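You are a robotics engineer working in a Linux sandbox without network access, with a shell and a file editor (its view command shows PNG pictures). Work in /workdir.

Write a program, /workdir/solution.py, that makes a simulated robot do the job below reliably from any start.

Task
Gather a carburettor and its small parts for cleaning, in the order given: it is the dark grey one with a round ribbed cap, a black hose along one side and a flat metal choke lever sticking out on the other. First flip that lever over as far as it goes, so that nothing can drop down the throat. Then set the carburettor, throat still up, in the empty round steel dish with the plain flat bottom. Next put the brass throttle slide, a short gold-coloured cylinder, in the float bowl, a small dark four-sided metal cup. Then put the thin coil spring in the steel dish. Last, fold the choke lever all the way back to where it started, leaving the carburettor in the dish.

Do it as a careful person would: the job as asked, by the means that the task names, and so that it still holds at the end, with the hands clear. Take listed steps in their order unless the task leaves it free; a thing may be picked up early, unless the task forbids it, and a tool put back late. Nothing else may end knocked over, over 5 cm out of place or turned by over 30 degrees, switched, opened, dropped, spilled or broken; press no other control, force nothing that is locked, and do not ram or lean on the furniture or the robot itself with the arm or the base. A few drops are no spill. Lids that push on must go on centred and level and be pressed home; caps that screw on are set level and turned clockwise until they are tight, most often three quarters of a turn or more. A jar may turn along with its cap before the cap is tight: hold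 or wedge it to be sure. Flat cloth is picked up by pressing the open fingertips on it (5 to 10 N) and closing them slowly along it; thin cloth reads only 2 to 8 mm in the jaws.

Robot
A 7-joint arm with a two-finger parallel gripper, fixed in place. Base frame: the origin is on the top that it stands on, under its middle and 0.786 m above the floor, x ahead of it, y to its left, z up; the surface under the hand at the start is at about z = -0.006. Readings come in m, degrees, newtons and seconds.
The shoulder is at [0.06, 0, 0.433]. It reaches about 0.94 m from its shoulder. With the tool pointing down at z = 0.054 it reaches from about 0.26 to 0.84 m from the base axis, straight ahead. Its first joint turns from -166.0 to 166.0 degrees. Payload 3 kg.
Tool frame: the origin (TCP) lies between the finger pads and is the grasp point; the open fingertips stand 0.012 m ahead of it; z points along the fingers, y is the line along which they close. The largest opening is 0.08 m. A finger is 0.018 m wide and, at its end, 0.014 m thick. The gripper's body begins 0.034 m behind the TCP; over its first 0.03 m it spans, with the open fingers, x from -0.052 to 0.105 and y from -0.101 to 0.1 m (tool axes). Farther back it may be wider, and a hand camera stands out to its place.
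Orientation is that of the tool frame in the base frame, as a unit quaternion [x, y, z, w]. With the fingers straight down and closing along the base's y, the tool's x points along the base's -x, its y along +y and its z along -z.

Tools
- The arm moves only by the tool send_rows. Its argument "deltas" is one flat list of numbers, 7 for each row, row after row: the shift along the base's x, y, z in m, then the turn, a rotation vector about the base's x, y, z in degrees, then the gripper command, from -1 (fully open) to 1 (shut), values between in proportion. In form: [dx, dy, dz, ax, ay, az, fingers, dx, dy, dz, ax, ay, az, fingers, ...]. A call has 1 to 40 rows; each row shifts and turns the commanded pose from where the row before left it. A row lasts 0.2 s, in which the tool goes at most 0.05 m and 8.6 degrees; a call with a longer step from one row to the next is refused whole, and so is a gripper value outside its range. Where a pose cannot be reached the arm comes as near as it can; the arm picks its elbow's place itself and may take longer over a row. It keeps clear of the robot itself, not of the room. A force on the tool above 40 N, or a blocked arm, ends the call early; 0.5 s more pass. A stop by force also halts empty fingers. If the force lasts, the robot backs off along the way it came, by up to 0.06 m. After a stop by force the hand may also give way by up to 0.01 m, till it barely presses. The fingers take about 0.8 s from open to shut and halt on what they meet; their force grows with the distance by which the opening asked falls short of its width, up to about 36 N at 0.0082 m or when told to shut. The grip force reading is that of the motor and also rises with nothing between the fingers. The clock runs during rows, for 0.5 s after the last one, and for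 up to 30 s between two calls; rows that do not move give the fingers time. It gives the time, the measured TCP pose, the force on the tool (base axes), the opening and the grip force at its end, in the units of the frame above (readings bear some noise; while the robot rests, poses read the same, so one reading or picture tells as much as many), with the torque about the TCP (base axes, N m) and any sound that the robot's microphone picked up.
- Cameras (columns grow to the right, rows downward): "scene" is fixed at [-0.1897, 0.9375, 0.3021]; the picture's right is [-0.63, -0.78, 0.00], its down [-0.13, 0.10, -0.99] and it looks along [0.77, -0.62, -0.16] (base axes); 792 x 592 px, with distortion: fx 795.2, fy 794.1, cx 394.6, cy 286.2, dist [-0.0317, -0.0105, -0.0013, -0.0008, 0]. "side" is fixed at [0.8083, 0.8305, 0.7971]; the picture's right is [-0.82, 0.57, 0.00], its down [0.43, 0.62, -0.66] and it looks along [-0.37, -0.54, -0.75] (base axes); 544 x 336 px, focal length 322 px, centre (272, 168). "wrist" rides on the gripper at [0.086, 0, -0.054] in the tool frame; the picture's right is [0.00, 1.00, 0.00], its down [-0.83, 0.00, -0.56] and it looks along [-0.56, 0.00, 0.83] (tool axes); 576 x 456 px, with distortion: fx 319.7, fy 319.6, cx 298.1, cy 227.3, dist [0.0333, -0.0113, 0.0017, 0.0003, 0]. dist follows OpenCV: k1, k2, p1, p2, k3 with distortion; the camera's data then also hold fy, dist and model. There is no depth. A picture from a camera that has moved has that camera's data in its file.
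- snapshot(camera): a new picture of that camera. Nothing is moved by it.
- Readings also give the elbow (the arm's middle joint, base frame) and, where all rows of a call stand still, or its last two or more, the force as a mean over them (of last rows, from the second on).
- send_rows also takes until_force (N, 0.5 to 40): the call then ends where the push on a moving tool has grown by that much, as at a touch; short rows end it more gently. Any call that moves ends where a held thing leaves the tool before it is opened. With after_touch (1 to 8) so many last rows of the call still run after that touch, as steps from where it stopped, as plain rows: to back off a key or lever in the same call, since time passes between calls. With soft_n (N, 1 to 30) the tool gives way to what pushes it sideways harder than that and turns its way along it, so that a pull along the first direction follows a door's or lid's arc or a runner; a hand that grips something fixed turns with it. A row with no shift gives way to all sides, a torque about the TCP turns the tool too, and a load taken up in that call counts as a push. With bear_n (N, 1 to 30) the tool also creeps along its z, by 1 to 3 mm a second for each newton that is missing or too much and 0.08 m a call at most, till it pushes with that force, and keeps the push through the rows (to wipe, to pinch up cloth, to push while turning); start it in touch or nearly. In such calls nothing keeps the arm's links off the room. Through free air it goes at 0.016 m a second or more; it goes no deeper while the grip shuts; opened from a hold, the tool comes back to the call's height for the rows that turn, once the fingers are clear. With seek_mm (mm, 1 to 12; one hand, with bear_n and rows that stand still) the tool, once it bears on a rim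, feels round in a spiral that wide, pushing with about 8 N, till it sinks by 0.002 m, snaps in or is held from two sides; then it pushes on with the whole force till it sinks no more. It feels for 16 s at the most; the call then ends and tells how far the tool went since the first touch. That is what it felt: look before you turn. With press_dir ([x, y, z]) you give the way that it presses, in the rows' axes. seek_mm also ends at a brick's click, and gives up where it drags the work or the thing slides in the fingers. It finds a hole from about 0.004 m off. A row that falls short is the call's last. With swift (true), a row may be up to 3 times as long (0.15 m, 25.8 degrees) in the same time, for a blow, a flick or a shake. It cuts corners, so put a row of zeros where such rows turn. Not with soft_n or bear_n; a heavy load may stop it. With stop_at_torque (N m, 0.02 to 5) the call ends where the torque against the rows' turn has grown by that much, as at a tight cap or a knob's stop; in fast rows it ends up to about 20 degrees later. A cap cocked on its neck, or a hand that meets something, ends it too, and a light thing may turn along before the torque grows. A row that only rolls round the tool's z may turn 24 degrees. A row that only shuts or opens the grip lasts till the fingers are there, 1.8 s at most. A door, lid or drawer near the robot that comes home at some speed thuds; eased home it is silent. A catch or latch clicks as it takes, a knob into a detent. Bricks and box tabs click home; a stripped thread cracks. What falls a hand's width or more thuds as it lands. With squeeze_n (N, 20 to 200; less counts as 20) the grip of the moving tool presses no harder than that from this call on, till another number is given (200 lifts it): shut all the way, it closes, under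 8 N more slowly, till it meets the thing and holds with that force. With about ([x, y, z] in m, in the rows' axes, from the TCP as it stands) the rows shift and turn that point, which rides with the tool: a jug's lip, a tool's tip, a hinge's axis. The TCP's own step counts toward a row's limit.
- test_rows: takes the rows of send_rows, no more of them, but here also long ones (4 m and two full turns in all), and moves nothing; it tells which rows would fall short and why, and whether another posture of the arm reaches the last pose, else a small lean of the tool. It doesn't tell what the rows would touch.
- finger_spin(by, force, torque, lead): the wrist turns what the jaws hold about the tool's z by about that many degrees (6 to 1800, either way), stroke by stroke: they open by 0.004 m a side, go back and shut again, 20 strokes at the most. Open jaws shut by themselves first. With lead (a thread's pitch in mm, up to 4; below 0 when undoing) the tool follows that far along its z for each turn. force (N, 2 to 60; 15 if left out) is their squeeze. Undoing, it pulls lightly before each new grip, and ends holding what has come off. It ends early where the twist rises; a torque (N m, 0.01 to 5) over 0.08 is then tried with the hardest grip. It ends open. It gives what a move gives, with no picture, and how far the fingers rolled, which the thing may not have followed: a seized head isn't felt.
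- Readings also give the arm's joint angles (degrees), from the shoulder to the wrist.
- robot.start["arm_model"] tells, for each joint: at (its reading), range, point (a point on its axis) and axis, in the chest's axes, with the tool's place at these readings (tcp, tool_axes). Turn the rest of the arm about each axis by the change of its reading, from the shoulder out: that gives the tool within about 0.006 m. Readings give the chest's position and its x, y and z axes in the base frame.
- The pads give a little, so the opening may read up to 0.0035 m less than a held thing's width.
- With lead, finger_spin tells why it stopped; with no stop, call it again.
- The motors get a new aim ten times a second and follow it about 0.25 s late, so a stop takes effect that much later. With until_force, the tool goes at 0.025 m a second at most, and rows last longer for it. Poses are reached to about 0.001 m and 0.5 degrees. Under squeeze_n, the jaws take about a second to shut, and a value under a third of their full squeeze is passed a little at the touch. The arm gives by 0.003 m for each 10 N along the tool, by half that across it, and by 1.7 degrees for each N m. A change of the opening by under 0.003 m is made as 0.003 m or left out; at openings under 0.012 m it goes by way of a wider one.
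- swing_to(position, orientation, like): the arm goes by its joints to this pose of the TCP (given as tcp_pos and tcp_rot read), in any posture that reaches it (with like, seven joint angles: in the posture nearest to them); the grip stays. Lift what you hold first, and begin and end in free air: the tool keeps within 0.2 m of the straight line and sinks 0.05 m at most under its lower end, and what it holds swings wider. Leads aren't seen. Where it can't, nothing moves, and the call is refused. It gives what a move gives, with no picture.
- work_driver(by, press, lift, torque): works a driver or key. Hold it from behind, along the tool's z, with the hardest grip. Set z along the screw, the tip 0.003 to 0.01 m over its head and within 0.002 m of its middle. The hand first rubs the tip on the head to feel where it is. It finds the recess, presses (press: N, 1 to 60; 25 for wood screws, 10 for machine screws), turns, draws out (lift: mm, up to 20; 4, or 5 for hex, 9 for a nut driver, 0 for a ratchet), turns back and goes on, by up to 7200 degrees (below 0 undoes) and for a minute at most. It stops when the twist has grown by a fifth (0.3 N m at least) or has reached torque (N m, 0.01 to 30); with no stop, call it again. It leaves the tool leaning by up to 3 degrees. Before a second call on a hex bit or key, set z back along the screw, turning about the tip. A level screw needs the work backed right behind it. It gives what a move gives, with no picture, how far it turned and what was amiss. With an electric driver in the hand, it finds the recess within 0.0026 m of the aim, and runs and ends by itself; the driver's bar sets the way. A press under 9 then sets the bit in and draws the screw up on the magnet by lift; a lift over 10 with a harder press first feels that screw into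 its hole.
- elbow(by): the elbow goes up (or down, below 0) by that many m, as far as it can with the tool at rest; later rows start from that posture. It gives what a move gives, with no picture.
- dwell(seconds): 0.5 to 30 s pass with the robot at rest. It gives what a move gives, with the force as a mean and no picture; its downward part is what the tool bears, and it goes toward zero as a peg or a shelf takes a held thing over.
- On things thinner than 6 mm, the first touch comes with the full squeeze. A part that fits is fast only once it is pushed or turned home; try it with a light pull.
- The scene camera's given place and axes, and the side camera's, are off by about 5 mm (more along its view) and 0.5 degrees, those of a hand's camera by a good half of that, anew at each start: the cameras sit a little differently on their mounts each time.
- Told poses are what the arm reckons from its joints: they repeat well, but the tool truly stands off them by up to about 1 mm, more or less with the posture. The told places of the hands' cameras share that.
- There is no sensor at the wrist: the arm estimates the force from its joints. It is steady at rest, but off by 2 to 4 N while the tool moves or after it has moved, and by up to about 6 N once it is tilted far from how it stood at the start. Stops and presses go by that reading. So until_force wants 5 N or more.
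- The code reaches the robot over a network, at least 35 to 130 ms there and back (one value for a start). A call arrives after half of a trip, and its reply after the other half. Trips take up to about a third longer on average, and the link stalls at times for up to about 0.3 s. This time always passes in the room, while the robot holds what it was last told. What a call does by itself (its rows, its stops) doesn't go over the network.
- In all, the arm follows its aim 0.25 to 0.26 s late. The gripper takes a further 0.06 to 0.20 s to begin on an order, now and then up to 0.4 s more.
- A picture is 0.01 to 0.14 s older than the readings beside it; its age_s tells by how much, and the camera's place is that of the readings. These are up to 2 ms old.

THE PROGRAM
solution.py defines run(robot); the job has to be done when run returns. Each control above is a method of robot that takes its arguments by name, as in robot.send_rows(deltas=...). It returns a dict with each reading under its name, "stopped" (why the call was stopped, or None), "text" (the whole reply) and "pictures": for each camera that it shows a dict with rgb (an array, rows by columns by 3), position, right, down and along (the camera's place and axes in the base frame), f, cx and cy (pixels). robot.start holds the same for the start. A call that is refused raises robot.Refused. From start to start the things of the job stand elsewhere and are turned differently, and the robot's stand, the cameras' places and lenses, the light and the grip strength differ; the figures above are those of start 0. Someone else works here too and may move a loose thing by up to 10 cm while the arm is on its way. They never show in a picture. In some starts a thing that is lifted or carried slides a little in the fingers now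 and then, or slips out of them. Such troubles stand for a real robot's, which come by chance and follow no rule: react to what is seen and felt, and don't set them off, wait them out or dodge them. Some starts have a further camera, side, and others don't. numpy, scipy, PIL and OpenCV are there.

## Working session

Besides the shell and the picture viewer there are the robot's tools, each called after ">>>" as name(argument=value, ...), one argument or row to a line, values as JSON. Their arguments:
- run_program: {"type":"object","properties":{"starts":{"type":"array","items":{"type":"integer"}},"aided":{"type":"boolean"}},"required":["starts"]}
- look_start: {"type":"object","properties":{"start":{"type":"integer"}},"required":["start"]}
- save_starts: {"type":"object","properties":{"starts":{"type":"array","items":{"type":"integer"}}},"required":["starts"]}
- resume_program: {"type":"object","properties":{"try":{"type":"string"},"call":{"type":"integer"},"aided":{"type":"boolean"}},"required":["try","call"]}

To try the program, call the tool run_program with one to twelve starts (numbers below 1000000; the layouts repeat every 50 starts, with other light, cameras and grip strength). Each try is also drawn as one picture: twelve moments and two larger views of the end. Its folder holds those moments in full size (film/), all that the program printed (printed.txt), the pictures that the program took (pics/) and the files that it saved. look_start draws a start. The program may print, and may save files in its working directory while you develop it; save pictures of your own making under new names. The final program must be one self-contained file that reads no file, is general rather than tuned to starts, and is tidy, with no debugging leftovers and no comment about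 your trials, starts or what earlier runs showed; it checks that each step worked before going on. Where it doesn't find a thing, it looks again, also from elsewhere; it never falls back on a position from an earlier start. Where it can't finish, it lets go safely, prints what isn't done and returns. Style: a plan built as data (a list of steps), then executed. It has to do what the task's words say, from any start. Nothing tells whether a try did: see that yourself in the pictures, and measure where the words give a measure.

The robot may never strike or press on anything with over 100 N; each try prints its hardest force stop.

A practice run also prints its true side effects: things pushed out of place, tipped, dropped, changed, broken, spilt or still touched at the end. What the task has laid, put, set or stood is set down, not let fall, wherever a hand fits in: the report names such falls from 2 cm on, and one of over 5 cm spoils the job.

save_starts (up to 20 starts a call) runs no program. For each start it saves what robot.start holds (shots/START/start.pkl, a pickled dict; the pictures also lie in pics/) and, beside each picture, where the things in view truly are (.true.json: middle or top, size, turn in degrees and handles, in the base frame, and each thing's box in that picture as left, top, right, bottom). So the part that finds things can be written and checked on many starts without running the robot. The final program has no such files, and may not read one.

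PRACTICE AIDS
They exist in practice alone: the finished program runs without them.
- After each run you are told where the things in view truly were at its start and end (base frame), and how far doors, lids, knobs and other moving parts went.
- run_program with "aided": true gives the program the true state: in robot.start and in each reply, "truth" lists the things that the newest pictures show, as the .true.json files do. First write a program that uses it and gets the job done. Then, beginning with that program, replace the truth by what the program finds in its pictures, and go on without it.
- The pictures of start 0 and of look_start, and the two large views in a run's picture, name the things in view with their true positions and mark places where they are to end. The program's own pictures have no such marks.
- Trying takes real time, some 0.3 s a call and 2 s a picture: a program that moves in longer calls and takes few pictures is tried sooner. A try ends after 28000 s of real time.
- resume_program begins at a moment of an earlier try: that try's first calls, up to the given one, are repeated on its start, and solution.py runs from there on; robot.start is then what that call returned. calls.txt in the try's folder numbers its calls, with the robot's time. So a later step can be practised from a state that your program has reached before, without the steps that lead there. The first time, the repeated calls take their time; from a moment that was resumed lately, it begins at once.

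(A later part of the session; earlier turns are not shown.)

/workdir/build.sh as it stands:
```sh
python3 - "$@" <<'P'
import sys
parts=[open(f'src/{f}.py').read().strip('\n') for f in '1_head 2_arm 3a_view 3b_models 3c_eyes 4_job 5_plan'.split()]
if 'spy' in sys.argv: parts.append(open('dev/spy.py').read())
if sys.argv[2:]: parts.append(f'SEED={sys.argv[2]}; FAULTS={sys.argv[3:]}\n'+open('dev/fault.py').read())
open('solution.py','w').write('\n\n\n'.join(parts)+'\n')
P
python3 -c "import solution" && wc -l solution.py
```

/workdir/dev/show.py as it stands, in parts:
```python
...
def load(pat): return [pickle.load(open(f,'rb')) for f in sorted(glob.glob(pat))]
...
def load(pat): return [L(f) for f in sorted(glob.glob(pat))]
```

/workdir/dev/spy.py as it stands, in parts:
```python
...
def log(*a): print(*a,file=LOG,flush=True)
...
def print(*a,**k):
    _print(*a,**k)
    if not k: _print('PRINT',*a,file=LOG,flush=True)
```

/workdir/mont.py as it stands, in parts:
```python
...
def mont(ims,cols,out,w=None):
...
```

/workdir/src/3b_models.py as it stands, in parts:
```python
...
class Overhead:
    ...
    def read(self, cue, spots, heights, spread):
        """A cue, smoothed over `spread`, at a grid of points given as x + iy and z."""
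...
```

```bash
cd /workdir && ls; ls runs | tail -20; cat dev/digest.py; d=$(ls -d runs/017*77*); ls $d $d/film | head -150
```

```text
build.sh
build_aided.sh
dev
log.txt
mont.py
old
pics
runs
shots
solution.py
src
start0
tools_list.py
v
014_start31
014_start32
014_start33
015_start1003
015_start25019
015_start34
015_start35
015_start36
015_start37
015_start377123
015_start38
015_start39
015_start901212
016_start38
017_start39
017_start52
017_start56
017_start61
017_start70
017_start77
import sys,glob,re,numpy as np
for pat in sys.argv[1:]:
  for f in sorted(glob.glob(f'runs/{pat}_start*/log.txt'),key=lambda s:int(re.search(r'start(\d+)',s)[1])):
    L=open(f).read().split('\n'); out=[]; mins={}; step=''; tag=''; surv=0; last={}; fresh=False
    for i,l in enumerate(L):
        if l.startswith('STEP'): step=l[5:20]; tag='old'
        if l.startswith('  pic'): tag=l.split()[-1]; n=l.split()[1]; surv+=tag=='survey'
        m=re.match(r'\s+see (.*) z(-?\d+) ([\d.-]+) \[(.*)\] \S+ ?(?:err ([\d.]+))?',l)
        if m:
            nm,z,s,p,e=m[1].split()[-1],int(m[2]),float(m[3]),np.array(m[4].split(),float),float(m[5] or 0)
            if not (tag.endswith(nm) or (z and nm!='carburettor')): continue
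            if nm=='carburettor':
                if z==0: prev=(s,e,z,p); continue
                if abs(s-prev[0])<0.08 and 'find' not in step: out.append(f'level close {s} {prev[0]} p{n}')
                s,e,z,p=max(prev,(s,e,z,p))
            if e>3.5 and 'find' not in step and s>1: out.append(f'{nm}{z or ""} {s} err {e} p{n} {tag}')
            k=nm[:6]+('_in' if z else '')
            if s<1 and not z: out.append(f'unseen {nm} {s} p{n}'); continue
            mins[k]=min(mins.get(k,9),s)
            if k in last and np.linalg.norm(last[k]-p)>0.012: out.append(f'JUMP {nm} {np.linalg.norm(last[k]-p):.3f} p{n} {tag}')
            last[k]=p
        if 'MOVED' in l: out.append(l.strip()[:110])
        if 'SLID' in l and not re.search(r' n1 ',L[i-1]): out.append(f'{step}:'+l.strip())
        if 'PRINT' in l and 'All steps' not in l or 'FAULT' in l: out.append(l)
        if 'its limit' in l or 'blocked' in l or 'heard' in l or 'thud' in l: out.append(f'{step}:'+l[:150])
        m=re.match(r'\s+lever (\S+) (\S+)',l)
        if m and min(abs(float(m[1])),abs(float(m[1])-50))>2.4: out.append(l.strip())
    print(re.search(r'start(\d+)',f)[1],'surv',surv,' '.join(f'{k} {v}' for k,v in mins.items()))
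    for o in out[:14]: print('     ',o[:170])
runs/017_start77:
calls.txt
film
film.png
log.txt
pics
printed.txt
s000_get_bearings.pkl
s001_survey.pkl
s002_inspect_carburettor.pkl
s003_get_bearings.pkl
s004_get_bearings.pkl
s005_get_bearings.pkl
s006_inspect_carburettor.pkl
s007_inspect_carburettor.pkl
s008_confirm_carburettor.pkl
s009_confirm_carburettor.pkl
s010_inspect_carburettor.pkl
s011_inspect_dish.pkl
s012_inspect_carburettor.pkl
s013_confirm_carburettor.pkl
s014_confirm_carburettor.pkl
s015_confirm_dish.pkl
s016_confirm_dish.pkl
s017_inspect_carburettor.pkl
s018_inspect_bowl.pkl
s019_inspect_slide.pkl
s020_confirm_slide.pkl
s021_confirm_slide.pkl
s022_inspect_bowl.pkl
s023_inspect_bowl.pkl
s024_inspect_bowl.pkl
s025_inspect_slide.pkl
s026_inspect_slide.pkl
s027_inspect_slide.pkl
s028_inspect_slide.pkl
s029_survey.pkl
s030_survey.pkl
s031_survey.pkl
s032_survey.pkl
s033_survey.pkl
s034_survey.pkl
s035_survey.pkl
s036_survey.pkl
s037_survey.pkl
s038_survey.pkl
s039_survey.pkl
s040_survey.pkl
s041_survey.pkl
s042_survey.pkl
s043_survey.pkl
s044_survey.pkl
s045_survey.pkl
s046_survey.pkl
s047_survey.pkl
s048_inspect_slide.pkl
s049_inspect_slide.pkl
s050_inspect_slide.pkl
s051_inspect_slide.pkl
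s052_inspect_bowl.pkl
s053_inspect_bowl.pkl
s054_inspect_slide.pkl
s055_inspect_slide.pkl
s056_inspect_slide.pkl
s057_inspect_slide.pkl
s058_inspect_slide.pkl
s059_inspect_slide.pkl
s060_inspect_slide.pkl
s061_inspect_slide.pkl
s062_inspect_bowl.pkl
s063_inspect_bowl.pkl
s064_inspect_slide.pkl
s065_inspect_slide.pkl
s066_inspect_slide.pkl
s067_inspect_slide.pkl
s068_survey.pkl
s069_survey.pkl
s070_survey.pkl
s071_survey.pkl
s072_survey.pkl
s073_survey.pkl
s074_survey.pkl
s075_survey.pkl
s076_survey.pkl
s077_survey.pkl
s078_survey.pkl
s079_survey.pkl
s080_survey.pkl
s081_survey.pkl
s082_survey.pkl
s083_survey.pkl
s084_survey.pkl
s085_survey.pkl
s086_survey.pkl
s087_inspect_slide.pkl
s088_inspect_slide.pkl
s089_inspect_slide.pkl
s090_inspect_slide.pkl
s091_inspect_slide.pkl
s092_inspect_slide.pkl
s093_inspect_bowl.pkl
s094_inspect_bowl.pkl
s095_inspect_slide.pkl
s096_inspect_slide.pkl
s097_survey.pkl
s098_survey.pkl
s099_survey.pkl
s100_survey.pkl
s101_survey.pkl
s102_survey.pkl
s103_survey.pkl
s104_survey.pkl
s105_survey.pkl
s106_survey.pkl
s107_survey.pkl
s108_survey.pkl
s109_survey.pkl
s110_survey.pkl
s111_survey.pkl
s112_survey.pkl
s113_survey.pkl
s114_survey.pkl
s115_survey.pkl
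s116_inspect_slide.pkl
s117_inspect_slide.pkl
s118_inspect_slide.pkl
s119_inspect_slide.pkl
s120_inspect_slide.pkl
s121_inspect_slide.pkl
s122_inspect_slide.pkl
s123_inspect_slide.pkl
s124_inspect_bowl.pkl
solution.py

runs/017_start77/film:
00_0s.png
01_25s.png
02_48s.png
03_64s.png
04_90s.png
05_116s.png
06_148s.png
07_185s.png
08_229s.png
09_268s.png
10_340s.png
11_421s.png
```

```bash
cd /workdir && grep -n -A40 "FAULT drop" runs/017_start77/log.txt | cut -c1-170 | head -70; cat mont.py; python3 - <<'P'
import pickle,cv2,numpy as np
ims=[]
for n in ('025','026','027','028'):
    d=pickle.load(open(f'runs/017_start77/s{n}_inspect_slide.pkl','rb'))
    ims.append(cv2.imdecode(d['pic']['png'],1)[...,::-1]); print(d['T'].get('brass throttle slide'))
cv2.imwrite('v/a.png',np.vstack([np.hstack(ims[:2]),np.hstack(ims[2:])]))
P
```

```text
121:FAULT drop throttle slide 4 15
122-t90.2 n7  [0.3045, 0.6278, 0.1103] ypr 82 -0 0 F[-0.5, -1.0, -0.2] o0.0252  
123-        in hand [-4.8 33.8 84.6] 90 SLID
124-PRINT put the throttle slide in the float bowl: injected drop
125-t91.4 n1  [0.3044, 0.6278, 0.1094] ypr 82 -0 0 F[-0.3, -0.6, 0.3] o0.0  
126-        in hand [-4.8 33.7 83.7] 90 SLID
127-t92.5 n1  [0.3044, 0.6278, 0.1094] ypr 82 -0 0 F[-0.3, -0.5, 0.2] o0.0118  
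128-        in hand [-4.8 33.7 83.7] 90 SLID
129-t93.5 n2  [0.3038, 0.6275, 0.1401] ypr 82 -0 0 F[1.3, -0.5, -0.9] o0.0118  
130-t95.2 n4  [0.4085, 0.5748, 0.122] ypr 82 22 0 F[-0.4, -2.1, 0.3] o0.0799  
131-  pic 22 inspect_bowl
132-    see float bowl z0 1.43 [0.3935 0.4602] 105.0 err 0.6
133-t97.2 n5  [0.3958, 0.4746, 0.1212] ypr 82 22 0 F[-1.1, -0.7, 1.2] o0.0799  
134-  pic 23 inspect_bowl
135-    see float bowl z0 1.55 [0.3934 0.4605] 104.0 err 0.6
136-    see throttle slide z4 0.37 [0.4034 0.4629] 105.0 err 219.7
137-t98.6 n2  [0.3957, 0.4759, 0.1219] ypr 81 22 0 F[-0.4, -0.9, 1.1] o0.0799  
138-  pic 24 inspect_bowl
139-    see float bowl z0 1.54 [0.3931 0.4605] 103.7 err 0.5
140-t100.8 n7  [0.3058, 0.6433, 0.1216] ypr 81 22 0 F[1.1, -0.5, 1.0] o0.0799  
141-  pic 25 inspect_slide
142-    see throttle slide z0 0.22 [0.2658 0.6537] 107.1 err 16.0
143-t104.9 n15  [0.2891, 0.6273, 0.122] ypr -178 22 -0 F[2.1, -2.1, 1.4] o0.0799  
144-  pic 26 inspect_slide
145-    see throttle slide z0 0.22 [0.2692 0.6454] 19.3 err 7.0
146-    see throttle slide z0 1.43 [0.241  0.6586] 58.4 err 36.7
147-t107.8 n4  [0.2252, 0.6586, 0.1214] ypr -178 22 0 F[2.5, -3.1, 1.6] o0.0799  
148-  pic 27 inspect_slide
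149-    see throttle slide z0 0.33 [0.1685 0.7332] 173.6 err 139.9
150-t110.7 n10  [0.2345, 0.6448, 0.1217] ypr -119 22 0 F[1.5, -1.4, 1.8] o0.0799  
151-  pic 28 inspect_slide
152-    see throttle slide z0 0.44 [0.1671 0.737 ] 171.7 err 143.6
153-t116.2 n23  [0.1848, 0.6691, 0.2008] ypr 79 5 -0 F[-0.1, -1.7, 0.3] o0.0799  
154-  pic 29 survey
155-t118.5 n6  [0.078, 0.5187, 0.1998] ypr 88 20 -0 F[2.2, 0.5, 0.3] o0.0799  
156-  pic 30 survey
157-t121.3 n9  [0.3831, 0.4081, 0.1999] ypr 52 20 0 F[-1.3, -0.8, -0.5] o0.0799  
158-  pic 31 survey
159-t123.5 n6  [0.2704, 0.2667, 0.1999] ypr 52 25 -0 F[1.7, 0.1, 0.2] o0.0799  
160-  pic 32 survey
161-t126.4 n9  [0.4822, 0.5335, 0.1995] ypr 52 5 0 F[-0.3, -1.5, 0.4] o0.0799  
import sys,cv2,numpy as np
def mont(ims,cols,out,w=None):
    ims=[cv2.imread(i) if isinstance(i,str) else i for i in ims]
    if w: ims=[cv2.resize(i,(w,int(i.shape[0]*w/i.shape[1])),interpolation=cv2.INTER_AREA if w<i.shape[1] else cv2.INTER_CUBIC) for i in ims]
    H=max(i.shape[0] for i in ims);W=max(i.shape[1] for i in ims)
    rows=(len(ims)+cols-1)//cols
    M=np.zeros((rows*H,cols*W,3),np.uint8)
    for k,i in enumerate(ims):
        if i.ndim==2: i=np.dstack([i]*3)
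        M[k//cols*H:k//cols*H+i.shape[0],k%cols*W:k%cols*W+i.shape[1]]=i
    cv2.imwrite(out,M)
if __name__=='__main__':
    mont(sys.argv[4:],int(sys.argv[2]),sys.argv[1],int(sys.argv[3]) or None)
{'name': 'brass throttle slide', 'centre': [0.272, 0.639, 0.018], 'size': [0.037, 0.017, 0.017], 'yaw': -110.0, 'tilt': 90, 'foot_top_z': [0.0, 0.036]}
{'name': 'brass throttle slide', 'centre': [0.272, 0.639, 0.018], 'size': [0.037, 0.017, 0.017], 'yaw': -110.0, 'tilt': 90, 'foot_top_z': [0.0, 0.036]}
{'name': 'brass throttle slide', 'centre': [0.272, 0.639, 0.018], 'size': [0.037, 0.017, 0.017], 'yaw': -110.0, 'tilt': 90, 'foot_top_z': [0.0, 0.036]}
{'name': 'brass throttle slide', 'centre': [0.272, 0.639, 0.018], 'size': [0.037, 0.017, 0.017], 'yaw': -110.0, 'tilt': 90, 'foot_top_z': [0.0, 0.036]}
```

View /workdir/v/a.png

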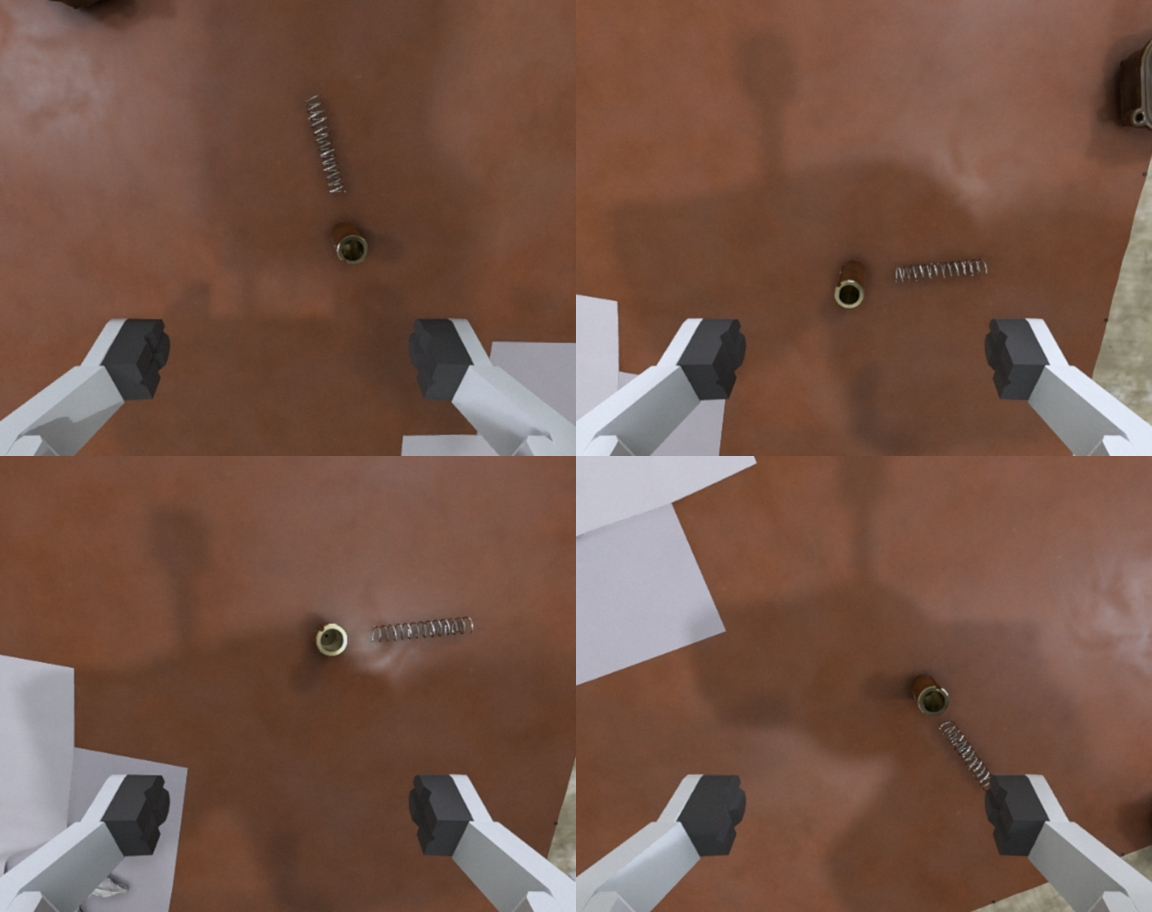

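```bash
cd /workdir && sh build.sh spy 2 carburettor
```

```text
1247 solution.py
```

>>> run_program(
  starts=[53,58,62,67,73,80],
  aided=true,
)

```text
start 53: the program ran to its end; ended at 221 s after 199 calls; force stops 0; side effects: none; picture: runs/018_start53/film.png
truly, at the start (base frame, m): choke lever middle [0.363, 0.333, 0.049], turned to 0.0 degrees (shut 0.0, open 50.0); lever-choke carburettor middle [0.344, 0.369, 0.028], turned 86.0 degrees; steel parts dish middle [0.381, 0.075, 0.013], turned -112.0 degrees; brass throttle slide middle [0.329, 0.539, 0.0], turned 142.0 degrees; large float bowl middle [0.415, 0.679, 0.004], turned 41.0 degrees; throttle spring middle [0.058, 0.669, -0.003], turned -165.0 degrees; ribbed carburettor cap middle [0.4, 0.367, 0.024], turned 86.0 degrees; idle screw middle [0.378, 0.397, 0.032], turned to 0.0 degrees (shut 0.0, open 720.0); wire brush middle [0.23, -0.023, 0.012], turned 89.0 degrees
truly, at the end (base frame, m): choke lever middle [0.43, 0.068, 0.074], turned to 50.0 degrees (shut 0.0, open 50.0); lever-choke carburettor middle [0.39, 0.093, 0.046], turned 101.0 degrees; steel parts dish middle [0.381, 0.074, 0.013], turned -112.0 degrees; brass throttle slide middle [0.415, 0.679, 0.003], turned -139.0 degrees; large float bowl middle [0.415, 0.679, 0.004], turned 41.0 degrees; throttle spring middle [0.384, 0.052, 0.011], turned -163.0 degrees; choke plate middle [0.379, 0.094, 0.066], turned to 85.0 degrees (shut 0.0, open 85.0); idle screw middle [0.414, 0.128, 0.057], turned to 0.0 degrees (shut 0.0, open 720.0); ribbed carburettor cap middle [0.445, 0.105, 0.053], turned 101.0 degrees; wire brush middle [0.23, -0.023, 0.012], turned 89.0 degrees; small cleaning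 brush middle [0.162, -0.058, 0.0], turned 94.0 degrees; white wrapping paper middle [0.041, 0.314, 0.012], its own corners [[0.104, 0.242, -0.008], [0.135, 0.366, -0.002], [0.0, 0.398, 0.033], [-0.04, 0.244, -0.002]], 100% lying open
truly, parts that move: choke lever turns from 0 (shut) to 50 (open) degrees: 0 at the start, 0 to 50 on the way, 50 at the end; idle screw turns from 0 (shut) to 720 (open) degrees: 0 at the start, 0 to 0 on the way, 0 at the end; choke plate turns from 0 (shut) to 85 (open) degrees: 0 at the start, 0 to 85 on the way, 85 at the end; slide in the throat slides from 0 (shut) to 1 (open) mm: 0 at the start, 0 to 0 on the way, 0 at the end
set the carburettor in the steel dish: injected drop
fold the choke lever back: something is in the way at the choke lever
fold the choke lever back: something is in the way at the choke lever
fold the choke lever back: something is in the way at the choke lever
fold the choke lever back: something is in the way at the choke lever
fold the choke lever back: something is in the way at the choke lever
Not done: fold the choke lever back

start 58: the program ran to its end; ended at 728 s after 713 calls; force stops 0; side effects: dish was pushed out of place; picture: runs/018_start58/film.png
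truly, at the start (base frame, m): choke lever middle [0.349, 0.312, 0.051], turned to 0.0 degrees (shut 0.0, open 50.0); lever-choke carburettor middle [0.327, 0.347, 0.03], turned 91.0 degrees; steel parts dish middle [0.378, 0.029, 0.015], turned -21.0 degrees; brass throttle slide middle [0.22, 0.453, 0.002], turned 132.0 degrees; large float bowl middle [0.423, 0.619, 0.006], turned -68.0 degrees; throttle spring middle [0.226, 0.351, -0.001], turned -30.0 degrees; ribbed carburettor cap middle [0.383, 0.349, 0.026], turned 91.0 degrees; wire brush middle [0.246, -0.054, 0.014], turned 94.0 degrees; idle screw middle [0.358, 0.377, 0.034], turned to 0.0 degrees (shut 0.0, open 720.0)
truly, at the end (base frame, m): choke lever middle [0.46, 0.063, 0.034], turned to 50.0 degrees (shut 0.0, open 50.0); lever-choke carburettor middle [0.413, 0.087, 0.049], turned 110.0 degrees; steel parts dish middle [0.384, 0.042, 0.032], turned -22.0 degrees; brass throttle slide middle [0.22, 0.453, 0.002], turned 132.0 degrees; large float bowl middle [0.423, 0.619, 0.006], turned -68.0 degrees; throttle spring middle [0.226, 0.351, -0.001], turned -30.0 degrees; idle screw middle [0.439, 0.104, 0.079], turned to 0.0 degrees (shut 0.0, open 720.0); choke plate middle [0.409, 0.07, 0.062], turned to 85.0 degrees (shut 0.0, open 85.0); ribbed carburettor cap middle [0.467, 0.103, 0.052], turned 110.0 degrees; wire brush middle [0.246, -0.054, 0.014], turned 94.0 degrees; small cleaning brush middle [0.181, -0.095, 0.002], turned 99.0 degrees; white wrapping paper middle [0.03, 0.266, 0.014], its own corners [[0.098, 0.199, -0.006], [0.118, 0.326, 0.0], [-0.018, 0.347, 0.035], [-0.046, 0.189, 0.0]], 100% lying open; paper offcut middle [0.08, 0.39, 0.017], its own corners [[0.118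, 0.342, 0.01], [0.086, 0.437, -0.006], [0.062, 0.425, 0.013], [0.055, 0.349, 0.051]], 100% lying open; clutch pulley middle [0.029, 0.352, 0.015], turned 91.0 degrees
truly, parts that move: choke lever turns from 0 (shut) to 50 (open) degrees: 0 at the start, 0 to 50 on the way, 50 at the end; idle screw turns from 0 (shut) to 720 (open) degrees: 0 at the start, 0 to 0 on the way, 0 at the end; choke plate turns from 0 (shut) to 85 (open) degrees: 0 at the start, 0 to 85 on the way, 85 at the end; slide in the throat slides from 0 (shut) to 1 (open) mm: 0 at the start, 0 to 0 on the way, 0 at the end
set the carburettor in the steel dish: injected drop
set the carburettor in the steel dish: the carburettor is nowhere to be seen
set the carburettor in the steel dish: the steel dish is nowhere to be seen
set the carburettor in the steel dish: the carburettor is nowhere to be seen
set the carburettor in the steel dish: the steel dish is nowhere to be seen
set the carburettor in the steel dish: the carburettor is nowhere to be seen
set the carburettor in the steel dish: the steel dish is nowhere to be seen
set the carburettor in the steel dish: the carburettor is nowhere to be seen
set the carburettor in the steel dish: the steel dish is nowhere to be seen
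set the carburettor in the steel dish: the carburettor is nowhere to be seen
Not done: set the carburettor in the steel dish; put the throttle slide in the float bowl; put the spring in the steel dish; fold the choke lever back

start 62: the program ran to its end; ended at 174 s after 140 calls; force stops 0; side effects: none; picture: runs/018_start62/film.png
truly, at the start (base frame, m): choke lever middle [0.551, -0.014, 0.056], turned to 0.0 degrees (shut 0.0, open 50.0); lever-choke carburettor middle [0.518, -0.038, 0.035], turned -176.0 degrees; steel parts dish middle [0.703, 0.025, 0.02], turned 178.0 degrees; brass throttle slide middle [0.341, -0.022, 0.007], turned 112.0 degrees; large float bowl middle [0.354, 0.105, 0.011], turned -78.0 degrees; throttle spring middle [0.184, -0.169, 0.004], turned -53.0 degrees; ribbed carburettor cap middle [0.513, 0.018, 0.031], turned -176.0 degrees; idle screw middle [0.486, -0.008, 0.039], turned to 0.0 degrees (shut 0.0, open 720.0); choke plate middle [0.515, -0.044, 0.056], turned to 0.0 degrees (shut 0.0, open 85.0)
truly, at the end (base frame, m): choke lever middle [0.722, 0.054, 0.07], turned to 0.0 degrees (shut 0.0, open 50.0); lever-choke carburettor middle [0.692, 0.026, 0.049], turned -169.0 degrees; steel parts dish middle [0.702, 0.025, 0.02], turned 177.0 degrees; brass throttle slide middle [0.353, 0.105, 0.011], turned -77.0 degrees; large float bowl middle [0.354, 0.105, 0.011], turned -78.0 degrees; throttle spring middle [0.749, 0.043, 0.018], turned 110.0 degrees; choke plate middle [0.689, 0.019, 0.07], turned to 0.0 degrees (shut 0.0, open 85.0); idle screw middle [0.656, 0.051, 0.053], turned to 0.0 degrees (shut 0.0, open 720.0); slide in the throat middle [0.688, 0.029, 0.045],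 slid to -0.0 (shut 0.0, open 0.001); ribbed carburettor cap middle [0.679, 0.081, 0.045], turned -169.0 degrees; wire brush middle [0.923, -0.097, 0.019], turned -173.0 degrees; small cleaning brush middle [0.967, -0.159, 0.007], turned -168.0 degrees; paper offcut middle [0.489, -0.286, 0.023], its own corners [[0.534, -0.246, 0.015], [0.441, -0.283, -0.001], [0.454, -0.306, 0.019], [0.53, -0.31, 0.056]], 100% lying open; white wrapping paper middle [0.615, -0.33, 0.019], its own corners [[0.678, -0.258, -0.001], [0.55, -0.245, 0.006], [0.537, -0.382, 0.04], [0.696, -0.401, 0.005]], 100% lying open; clutch pulley middle [0.529, -0.335, 0.021], turned -176.0 degrees
truly, parts that move: choke lever turns from 0 (shut) to 50 (open) degrees: 0 at the start, 0 to 50 on the way, 0 at the end; idle screw turns from 0 (shut) to 720 (open) degrees: 0 at the start, 0 to 0 on the way, 0 at the end; choke plate turns from 0 (shut) to 85 (open) degrees: 0 at the start, 0 to 85 on the way, 0 at the end; slide in the throat slides from 0 (shut) to 1 (open) mm: 0 at the start, 0 to 0 on the way, -0 at the end
set the carburettor in the steel dish: injected drop
All steps are done.

start 67: the program ran to its end; ended at 685 s after 638 calls; force stops 0; side effects: dish was pushed out of place; picture: runs/018_start67/film.png
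truly, at the start (base frame, m): choke lever middle [0.314, 0.383, 0.053], turned to 0.0 degrees (shut 0.0, open 50.0); lever-choke carburettor middle [0.291, 0.416, 0.032], turned 93.0 degrees; steel parts dish middle [0.402, 0.017, 0.017], turned 35.0 degrees; brass throttle slide middle [0.349, 0.64, 0.004], turned -46.0 degrees; large float bowl middle [0.43, 0.688, 0.008], turned 83.0 degrees; throttle spring middle [0.213, 0.494, 0.001], turned -50.0 degrees; wire brush middle [0.227, 0.012, 0.016], turned 96.0 degrees; ribbed carburettor cap middle [0.347, 0.421, 0.028], turned 93.0 degrees; idle screw middle [0.321, 0.448, 0.036], turned to 0.0 degrees (shut 0.0, open 720.0); small cleaning brush middle [0.165, -0.031, 0.004], turned 101.0 degrees
truly, at the end (base frame, m): choke lever middle [0.48, 0.048, 0.044], turned to 50.0 degrees (shut 0.0, open 50.0); lever-choke carburettor middle [0.436, 0.079, 0.052], turned 105.0 degrees; steel parts dish middle [0.408, 0.033, 0.035], turned 30.0 degrees; brass throttle slide middle [0.349, 0.64, 0.004], turned -46.0 degrees; large float bowl middle [0.43, 0.688, 0.008], turned 83.0 degrees; throttle spring middle [0.213, 0.494, 0.001], turned -50.0 degrees; idle screw middle [0.462, 0.097, 0.081], turned to 0.0 degrees (shut 0.0, open 720.0); ribbed carburettor cap middle [0.491, 0.09, 0.057], turned 105.0 degrees; wire brush middle [0.227, 0.012, 0.016], turned 96.0 degrees; small cleaning brush middle [0.165, -0.031, 0.004], turned 101.0 degrees
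truly, parts that move: choke lever turns from 0 (shut) to 50 (open) degrees: 0 at the start, 0 to 50 on the way, 50 at the end; idle screw turns from 0 (shut) to 720 (open) degrees: 0 at the start, 0 to 0 on the way, 0 at the end; choke plate turns from 0 (shut) to 85 (open) degrees: 0 at the start, 0 to 85 on the way, 85 at the end; slide in the throat slides from 0 (shut) to 1 (open) mm: 0 at the start, 0 to 0 on the way, 0 at the end; throttle drum turns from 0 (shut) to 75 (open) degrees: -0 at the start, -0 to -0 on the way, -0 at the end
set the carburettor in the steel dish: injected drop
set the carburettor in the steel dish: the carburettor is nowhere to be seen
set the carburettor in the steel dish: the steel dish is nowhere to be seen
set the carburettor in the steel dish: the carburettor is nowhere to be seen
set the carburettor in the steel dish: the steel dish is nowhere to be seen
set the carburettor in the steel dish: the carburettor is nowhere to be seen
set the carburettor in the steel dish: the steel dish is nowhere to be seen
set the carburettor in the steel dish: the carburettor is nowhere to be seen
set the carburettor in the steel dish: the steel dish is nowhere to be seen
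set the carburettor in the steel dish: the carburettor is nowhere to be seen
Not done: set the carburettor in the steel dish; put the throttle slide in the float bowl; put the spring in the steel dish; fold the choke lever back

start 73: the program ran to its end; ended at 868 s after 797 calls; force stops 0; side effects: none; picture: runs/018_start73/film.png
truly, at the start (base frame, m): choke lever middle [0.339, 0.324, 0.054], turned to 0.0 degrees (shut 0.0, open 50.0); lever-choke carburettor middle [0.319, 0.359, 0.033], turned 88.0 degrees; steel parts dish middle [0.458, 0.161, 0.018], turned 114.0 degrees; brass throttle slide middle [0.219, 0.633, 0.005], turned -165.0 degrees; large float bowl middle [0.492, 0.689, 0.009], turned 172.0 degrees; throttle spring middle [0.025, 0.638, 0.002], turned -79.0 degrees; choke plate middle [0.313, 0.363, 0.054], turned to 0.0 degrees (shut 0.0, open 85.0); ribbed carburettor cap middle [0.375, 0.359, 0.029], turned 88.0 degrees; idle screw middle [0.352, 0.388, 0.037], turned to 0.0 degrees (shut 0.0, open 720.0); slide in the throat middle [0.323, 0.362, 0.029], slid to 0.0 (shut 0.0, open 0.001); wire brush middle [0.22, -0.038, 0.017], turned 91.0 degrees; paper offcut middle [0.075, 0.413, 0.02], its own corners [[0.11, 0.364, 0.013], [0.083, 0.46, -0.003], [0.059, 0.449, 0.016], [0.047, 0.374, 0.054]], 100% lying open
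truly, at the end (base frame, m): choke lever middle [0.497, 0.133, 0.028], turned to 49.8 degrees (shut 0.0, open 50.0); lever-choke carburettor middle [0.448, 0.144, 0.05], turned -168.0 degrees; steel parts dish middle [0.458, 0.16, 0.018], turned 114.0 degrees; brass throttle slide middle [0.219, 0.633, 0.005], turned -165.0 degrees; large float bowl middle [0.492, 0.689, 0.009], turned 172.0 degrees; throttle spring middle [0.025, 0.638, 0.002], turned -79.0 degrees; idle screw middle [0.473, 0.145, 0.086], turned to 0.0 degrees (shut 0.0, open 720.0); choke plate middle [0.446, 0.121, 0.053], turned to 84.7 degrees (shut 0.0, open 85.0); ribbed carburettor cap middle [0.5, 0.159, 0.064], turned -164.0 degrees; wire brush middle [0.22, -0.038, 0.017], turned 91.0 degrees; small cleaning brush middle [0.154, -0.075, 0.005], turned 96.0 degrees; white wrapping paper middle [0.019, 0.292, 0.017], its own corners [[0.084, 0.222, -0.003], [0.11, 0.348, 0.003], [-0.026, 0.375, 0.038], [-0.06, 0.219, 0.003]], 100% lying open; paper offcut middle [0.075, 0.413, 0.02], its own corners [[0.11, 0.364, 0.013], [0.083, 0.46, -0.003], [0.059, 0.449, 0.016], [0.047, 0.374, 0.054]], 100% lying open
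truly, parts that move: choke lever turns from 0 (shut) to 50 (open) degrees: 0 at the start, 0 to 50 on the way, 49.8 at the end; choke plate turns from 0 (shut) to 85 (open) degrees: 0 at the start, 0 to 85 on the way, 84.7 at the end; idle screw turns from 0 (shut) to 720 (open) degrees: 0 at the start, 0 to 0 on the way, 0 at the end; slide in the throat slides from 0 (shut) to 1 (open) mm: 0 at the start, 0 to 0 on the way, -0 at the end; throttle drum turns from 0 (shut) to 75 (open) degrees: -0 at the start, -0 to -0 on the way, -0 at the end
set the carburettor in the steel dish: injected drop
set the carburettor in the steel dish: the carburettor is nowhere to be seen
set the carburettor in the steel dish: the carburettor is nowhere to be seen
set the carburettor in the steel dish: the carburettor is nowhere to be seen
set the carburettor in the steel dish: the carburettor is nowhere to be seen
set the carburettor in the steel dish: the carburettor is nowhere to be seen
set the carburettor in the steel dish: the carburettor is nowhere to be seen
set the carburettor in the steel dish: the carburettor is nowhere to be seen
set the carburettor in the steel dish: the carburettor is nowhere to be seen
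set the carburettor in the steel dish: the carburettor is nowhere to be seen
Not done: set the carburettor in the steel dish; put the throttle slide in the float bowl; put the spring in the steel dish; fold the choke lever back

start 80: the program ran to its end; ended at 191 s after 167 calls; force stops 0; side effects: none; picture: runs/018_start80/film.png
truly, at the start (base frame, m): choke lever middle [0.355, 0.305, 0.051], turned to 0.0 degrees (shut 0.0, open 50.0); lever-choke carburettor middle [0.334, 0.339, 0.03], turned 90.0 degrees; steel parts dish middle [0.403, -0.028, 0.015], turned 99.0 degrees; brass throttle slide middle [0.284, 0.511, 0.002], turned 55.0 degrees; large float bowl middle [0.526, 0.414, 0.006], turned -149.0 degrees; throttle spring middle [0.397, 0.574, -0.001], turned 161.0 degrees; choke plate middle [0.328, 0.343, 0.051], turned to 0.0 degrees (shut 0.0, open 85.0); idle screw middle [0.366, 0.369, 0.034], turned to 0.0 degrees (shut 0.0, open 720.0); paper offcut middle [0.088, 0.386, 0.018], its own corners [[0.125, 0.338, 0.01], [0.095, 0.434, -0.006], [0.071, 0.422, 0.014], [0.062, 0.346, 0.051]], 100% lying open; ribbed carburettor cap middle [0.39, 0.341, 0.026], turned 90.0 degrees; clutch pulley middle [0.036, 0.349, 0.016], turned 90.0 degrees; white wrapping paper middle [0.036, 0.264, 0.014], its own corners [[0.103, 0.196, -0.006], [0.125, 0.322, 0.001], [-0.011, 0.346, 0.035], [-0.041, 0.188, 0.0]], 100% lying open
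truly, at the end (base frame, m): choke lever middle [0.423, -0.051, 0.065], turned to 0.0 degrees (shut 0.0, open 50.0); lever-choke carburettor middle [0.402, -0.017, 0.044], turned 90.0 degrees; steel parts dish middle [0.402, -0.029, 0.015], turned 97.0 degrees; brass throttle slide middle [0.526, 0.414, 0.006], turned 31.0 degrees; large float bowl middle [0.524, 0.417, 0.006], turned -149.0 degrees; throttle spring middle [0.404, -0.078, 0.013], turned -178.0 degrees; choke plate middle [0.395, -0.013, 0.065], turned to 0.0 degrees (shut 0.0, open 85.0); idle screw middle [0.433, 0.013, 0.048], turned to 0.0 degrees (shut 0.0, open 720.0); slide in the throat middle [0.405, -0.013, 0.04], slid to 0.0 (shut 0.0, open 0.001); ribbed carburettor cap middle [0.458, -0.015, 0.04], turned 90.0 degrees; wire brush middle [0.246, -0.06, 0.014], turned 93.0 degrees; small cleaning brush middle [0.181, -0.1, 0.002], turned 98.0 degrees
truly, parts that move: choke lever turns from 0 (shut) to 50 (open) degrees: 0 at the start, 0 to 50 on the way, 0 at the end; choke plate turns from 0 (shut) to 85 (open) degrees: 0 at the start, 0 to 85 on the way, 0 at the end; idle screw turns from 0 (shut) to 720 (open) degrees: 0 at the start, 0 to 0 on the way, 0 at the end; slide in the throat slides from 0 (shut) to 1 (open) mm: 0 at the start, 0 to 0 on the way, 0 at the end
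set the carburettor in the steel dish: injected drop
All steps are done.
```

```bash
cd /workdir && for s in 53 58 62 67 73 80; do grep -A4 "FAULT drop" runs/018_start$s/log.txt | cut -c1-150; done; python3 - <<'P'
import pickle,cv2,numpy as np,glob
from mont import mont
ims=[]
for s in (53,58,67,73):
    L=open(f'runs/018_start{s}/log.txt').read()
    k=L.index('FAULT drop'); n=int(L[L.index('  pic',k):].split()[1])
    for m in (n,n+1):
        d=pickle.load(open(glob.glob(f'runs/018_start{s}/s{m:03d}_*')[0],'rb'))
        ims.append(np.ascontiguousarray(cv2.imdecode(d['pic']['png'],1)[...,::-1]))
    print(s,d['T'].get('lever-choke carburettor'),d['T'].get('steel parts dish'))
mont(ims,4,'v/a.png',440)
P
```

```text
FAULT drop carburettor 9 12
t64.5 n12  [0.374, 0.0787, 0.1203] ypr 99 0 -0 F[-1.6, 0.1, 0.7] o0.04  
        in hand [-15.6 -12.3  37.5] 79 SLID
PRINT set the carburettor in the steel dish: injected drop
t65.7 n1  [0.374, 0.0788, 0.1202] ypr 99 0 -0 F[-1.4, 0.1, 0.9] o0.0  
FAULT drop carburettor 9 13
t64.8 n12  [0.3711, 0.0326, 0.1218] ypr 102 0 0 F[0.6, -0.4, -1.8] o0.04  
        in hand [-49.1 -45.5  35.6] 86 SLID
        ~ steel parts dish [0.384, 0.042, 0.032] -22.0 29 by [ 6. 13. 17.] -1.0 
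PRINT set the carburettor in the steel dish: injected drop
FAULT drop carburettor 6 8
t62.3 n9  [0.7013, 0.0178, 0.1264] ypr 18 -0 -0 F[-1.7, 0.5, 0.9] o0.04  
        in hand [-1.4  4.8 41.1] 90 SLID
PRINT set the carburettor in the steel dish: injected drop
t63.5 n1  [0.7012, 0.0178, 0.1263] ypr 18 -0 -0 F[-1.7, 0.6, 0.9] o0.0  
FAULT drop carburettor 13 17
t79.9 n16  [0.3965, 0.0198, 0.1249] ypr 107 0 -0 F[1.7, -0.1, -2.4] o0.04  
        in hand [-47.7 -49.6  36.4] 84 SLID
        ~ steel parts dish [0.408, 0.032, 0.035] 31.0 30 by [ 6. 15. 18.] -4.0 
PRINT set the carburettor in the steel dish: injected drop
FAULT drop carburettor 6 9
t52.3 n9  [0.4516, 0.1639, 0.1243] ypr 101 -0 -0 F[-0.6, -0.3, -1.0] o0.0399  
        in hand [15.  13.8 37.7] 78 SLID
PRINT set the carburettor in the steel dish: injected drop
t53.5 n1  [0.4516, 0.164, 0.1243] ypr 101 -0 -0 F[-0.5, -0.2, -0.8] o0.0  
FAULT drop carburettor 8 15
t75.8 n11  [0.4138, 0.048, 0.1232] ypr 102 -0 -0 F[-0.2, -0.8, -0.3] o0.04  
        in hand [-59.5 -15.1  54.9] 90 SLID
PRINT set the carburettor in the steel dish: injected drop
t77.0 n1  [0.4139, 0.0484, 0.1223] ypr 101 0 -0 F[0.6, -0.8, -0.4] o0.0  
53 {'name': 'lever-choke carburettor', 'centre': [0.391, 0.093, 0.046], 'size': [0.082, 0.072, 0.107], 'yaw': 98.0, 'tilt': 79, 'foot_top_z': [0.0, 0.092]} {'name': 'steel parts dish', 'centre': [0.381, 0.075, 0.013], 'size': [0.15, 0.146, 0.042], 'yaw': -112.0, 'tilt': 0, 'foot_top_z': [-0.008, 0.034]}
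58 {'name': 'lever-choke carburettor', 'centre': [0.413, 0.087, 0.049], 'size': [0.082, 0.072, 0.107], 'yaw': 110.0, 'tilt': 86, 'foot_top_z': [-0.008, 0.106]} {'name': 'steel parts dish', 'centre': [0.384, 0.042, 0.032], 'size': [0.15, 0.146, 0.042], 'yaw': -22.0, 'tilt': 29, 'foot_top_z': [-0.027, 0.091]}
67 {'name': 'lever-choke carburettor', 'centre': [0.436, 0.079, 0.052], 'size': [0.082, 0.072, 0.107], 'yaw': 105.0, 'tilt': 83, 'foot_top_z': [-0.009, 0.112]} {'name': 'steel parts dish', 'centre': [0.408, 0.033, 0.035], 'size': [0.15, 0.146, 0.042], 'yaw': 30.0, 'tilt': 31, 'foot_top_z': [-0.035, 0.106]}
73 {'name': 'lever-choke carburettor', 'centre': [0.448, 0.144, 0.05], 'size': [0.082, 0.072, 0.107], 'yaw': -168.0, 'tilt': 78, 'foot_top_z': [-0.001, 0.102]} {'name': 'steel parts dish', 'centre': [0.458, 0.16, 0.018], 'size': [0.15, 0.146, 0.042], 'yaw': 114.0, 'tilt': 0, 'foot_top_z': [-0.003, 0.039]}
```

View /workdir/v/a.png

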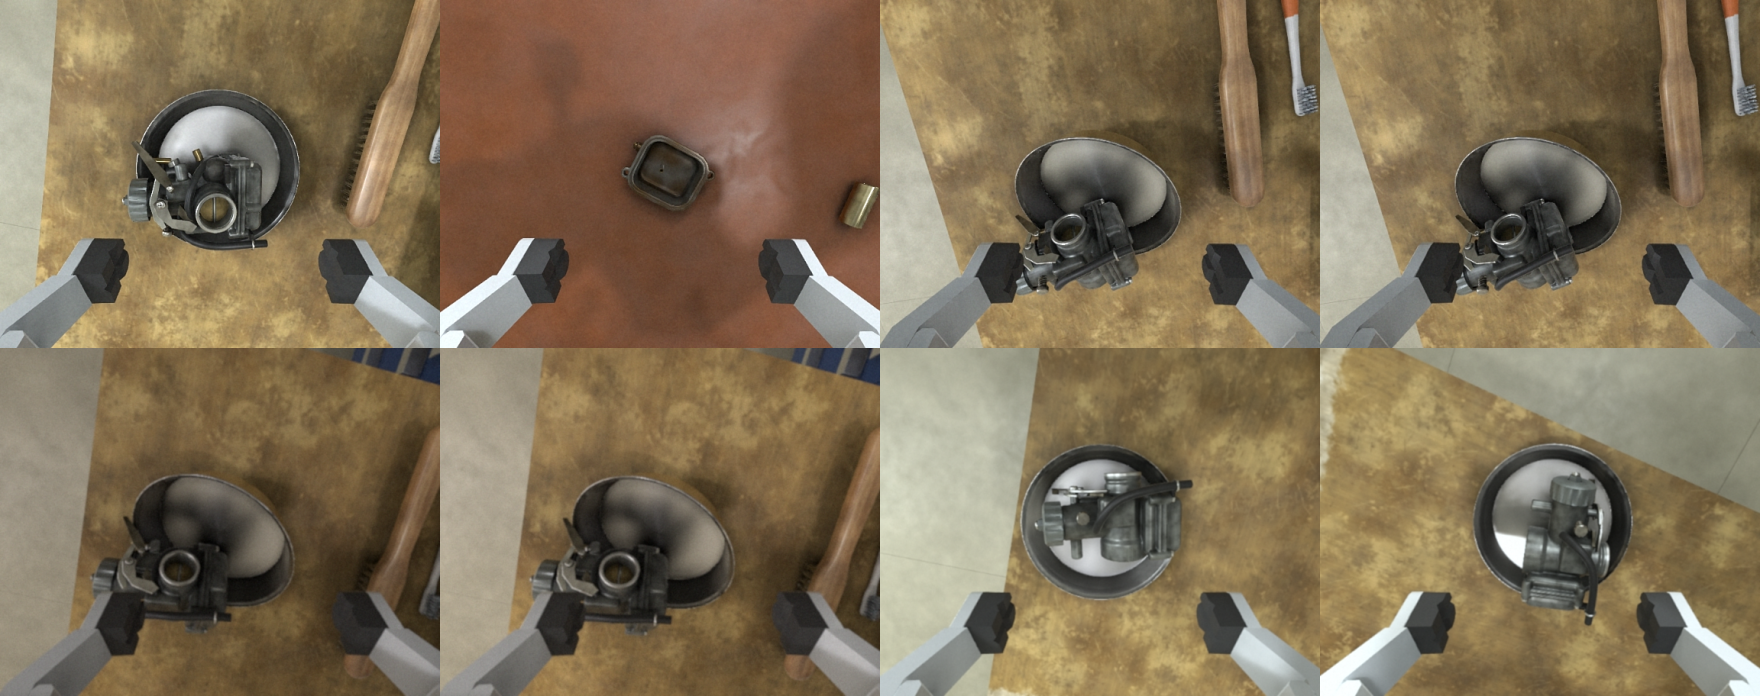

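```bash
cd /workdir && python3 - <<'P'
import glob,re,numpy as np
rows=[]
for f in sorted(glob.glob('runs/01[2-8]_start*/log.txt')):
    step='';dish=None;out={}
    for l in open(f):
        if l.startswith('STEP'): step=l[5:9]
        if l.startswith('  pic'): tag=l.split()[-1]
        m=re.match(r'\s+see (.*) z(-?\d+) ([\d.-]+) \[(.*)\] (\S+)',l)
        if not m or float(m[3])<1: continue
        p=np.array(m[4].split(),float)
        if 'dish' in m[1]: dish=p
        if 'carb' in m[1] and m[2]=='14' and dish is not None:
            a=np.radians(float(m[5])); d=dish-p
            o=np.array([d@[np.cos(a),np.sin(a)],d@[-np.sin(a),np.cos(a)]+0.008])*1e3
            if np.hypot(*o)<40: out[step]=(*np.round(o,1).tolist(),float(m[3]))
    print(f[5:-8],out)
P
```

```text
012_start10 {'set ': (-0.0, -0.1, 1.35), 'fold': (-0.0, -5.8, 1.46)}
012_start11 {'set ': (-0.9, -0.0, 1.35), 'fold': (0.6, -5.0, 1.43)}
012_start12 {'set ': (-0.2, 0.8, 1.31), 'fold': (-0.6, -7.0, 1.28)}
012_start13 {'set ': (-3.1, -0.5, 1.38), 'fold': (-1.8, -5.8, 1.45)}
012_start2 {'set ': (-0.8, -1.0, 1.39), 'fold': (0.6, -5.7, 1.45)}
012_start3 {'set ': (-0.3, -0.6, 1.39), 'fold': (0.2, -4.5, 1.43)}
012_start4 {'set ': (-0.7, -0.3, 1.36), 'fold': (0.2, -5.7, 1.44)}
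012_start5 {'set ': (0.2, 0.9, 1.37), 'fold': (-0.1, -5.5, 1.45)}
012_start6 {'set ': (0.6, -0.8, 1.37), 'fold': (0.4, -6.5, 1.35)}
012_start7 {'set ': (0.3, 0.4, 1.39), 'fold': (1.8, -4.0, 1.45)}
012_start8 {'set ': (-1.2, -0.4, 1.36), 'fold': (-0.4, -5.1, 1.44)}
012_start9 {'set ': (-0.1, 0.0, 1.38), 'fold': (0.2, -4.5, 1.45)}
013_start14 {'set ': (0.1, 0.9, 1.34)}
013_start15 {'set ': (0.1, -0.5, 1.33), 'fold': (-1.0, -5.8, 1.33)}
013_start16 {'set ': (1.0, -0.5, 1.36), 'fold': (0.8, -5.3, 1.45)}
013_start17 {'set ': (0.7, -0.3, 1.4), 'fold': (1.3, -4.3, 1.45)}
013_start18 {'set ': (-0.1, 0.1, 1.35), 'fold': (0.9, -5.4, 1.41)}
013_start19 {'set ': (-0.6, 0.3, 1.37), 'fold': (-0.6, -5.9, 1.45)}
013_start20 {'set ': (0.5, -0.5, 1.34), 'fold': (1.0, -4.5, 1.34)}
013_start21 {'set ': (0.3, -0.4, 1.37), 'fold': (2.6, -6.0, 1.33)}
013_start22 {'set ': (0.3, -0.2, 1.38), 'fold': (-0.1, -5.0, 1.44)}
013_start23 {'set ': (-2.9, -0.8, 1.36), 'fold': (-0.5, -5.9, 1.44)}
013_start24 {'set ': (-0.6, -0.3, 1.39), 'fold': (-0.7, -5.3, 1.46)}
013_start25 {'set ': (0.1, -0.4, 1.35), 'fold': (0.7, -4.8, 1.43)}
014_start14 {'set ': (-0.3, 0.1, 1.65), 'fold': (-1.0, -6.4, 1.73)}
014_start15 {'set ': (0.3, 0.3, 1.62), 'fold': (-0.8, -5.8, 1.58)}
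014_start26 {'set ': (0.3, -1.1, 1.7), 'fold': (0.2, -5.9, 1.69)}
014_start27 {'set ': (-0.3, 0.5, 1.66), 'fold': (-0.4, -5.7, 1.77)}
014_start28 {'set ': (1.0, 0.2, 1.72), 'fold': (0.7, -4.7, 1.69)}
014_start29 {'set ': (-0.1, -0.6, 1.63), 'fold': (0.6, -6.9, 1.62)}
014_start30 {'set ': (-2.2, -0.7, 1.65), 'fold': (-0.2, -6.0, 1.76)}
014_start31 {'set ': (-0.6, -0.4, 1.64), 'fold': (-0.1, -5.8, 1.54)}
014_start32 {'set ': (-2.3, 0.1, 1.7), 'fold': (-0.6, -5.5, 1.78)}
014_start33 {'set ': (-0.4, 0.1, 1.63), 'fold': (0.3, -5.3, 1.56)}
015_start1003 {'set ': (-2.0, -1.2, 1.66), 'fold': (-1.1, -6.0, 1.75)}
015_start25019 {'set ': (-0.3, -0.7, 1.69), 'fold': (-0.8, -5.3, 1.78)}
015_start34 {'set ': (0.8, -0.4, 1.69), 'fold': (1.3, -5.1, 1.77)}
015_start35 {'set ': (-0.7, -0.4, 1.63), 'fold': (0.6, -5.8, 1.76)}
015_start36 {'set ': (0.3, -0.8, 1.67), 'fold': (0.7, -5.8, 1.74)}
015_start37 {'set ': (0.3, 1.2, 1.67), 'fold': (-0.0, -4.5, 1.76)}
015_start377123 {'set ': (-2.6, -0.3, 1.71), 'fold': (0.6, -6.7, 1.78)}
015_start38 {'set ': (-0.1, 0.1, 1.66), 'fold': (0.9, -5.3, 1.75)}
015_start39 {'set ': (-2.0, -1.2, 1.72)}
015_start901212 {'set ': (-0.6, -0.9, 1.58), 'fold': (-0.7, -6.5, 1.54)}
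016_start38 {}
017_start39 {'set ': (-0.4, -0.5, 1.52), 'fold': (-0.9, -5.0, 1.61)}
017_start52 {'set ': (-0.3, -0.3, 1.55), 'fold': (-0.8, -4.9, 1.59)}
017_start56 {'set ': (0.5, 0.2, 1.52), 'fold': (0.5, -2.7, 1.44)}
017_start61 {'set ': (-0.2, 2.1, 1.48), 'fold': (-0.3, -4.5, 1.56)}
017_start70 {'set ': (-1.8, -0.7, 1.49), 'fold': (-0.8, -4.6, 1.47)}
017_start77 {'set ': (0.2, 0.2, 1.5)}
018_start53 {'set ': (-13.2, -8.8, 1.25), 'fold': (-10.9, -8.5, 1.25)}
018_start58 {}
018_start62 {'set ': (-4.3, 9.2, 1.53), 'fold': (-1.8, -1.7, 1.43)}
018_start67 {}
018_start73 {}
018_start80 {'set ': (0.2, 0.6, 1.49), 'fold': (-0.4, -4.5, 1.57)}
```

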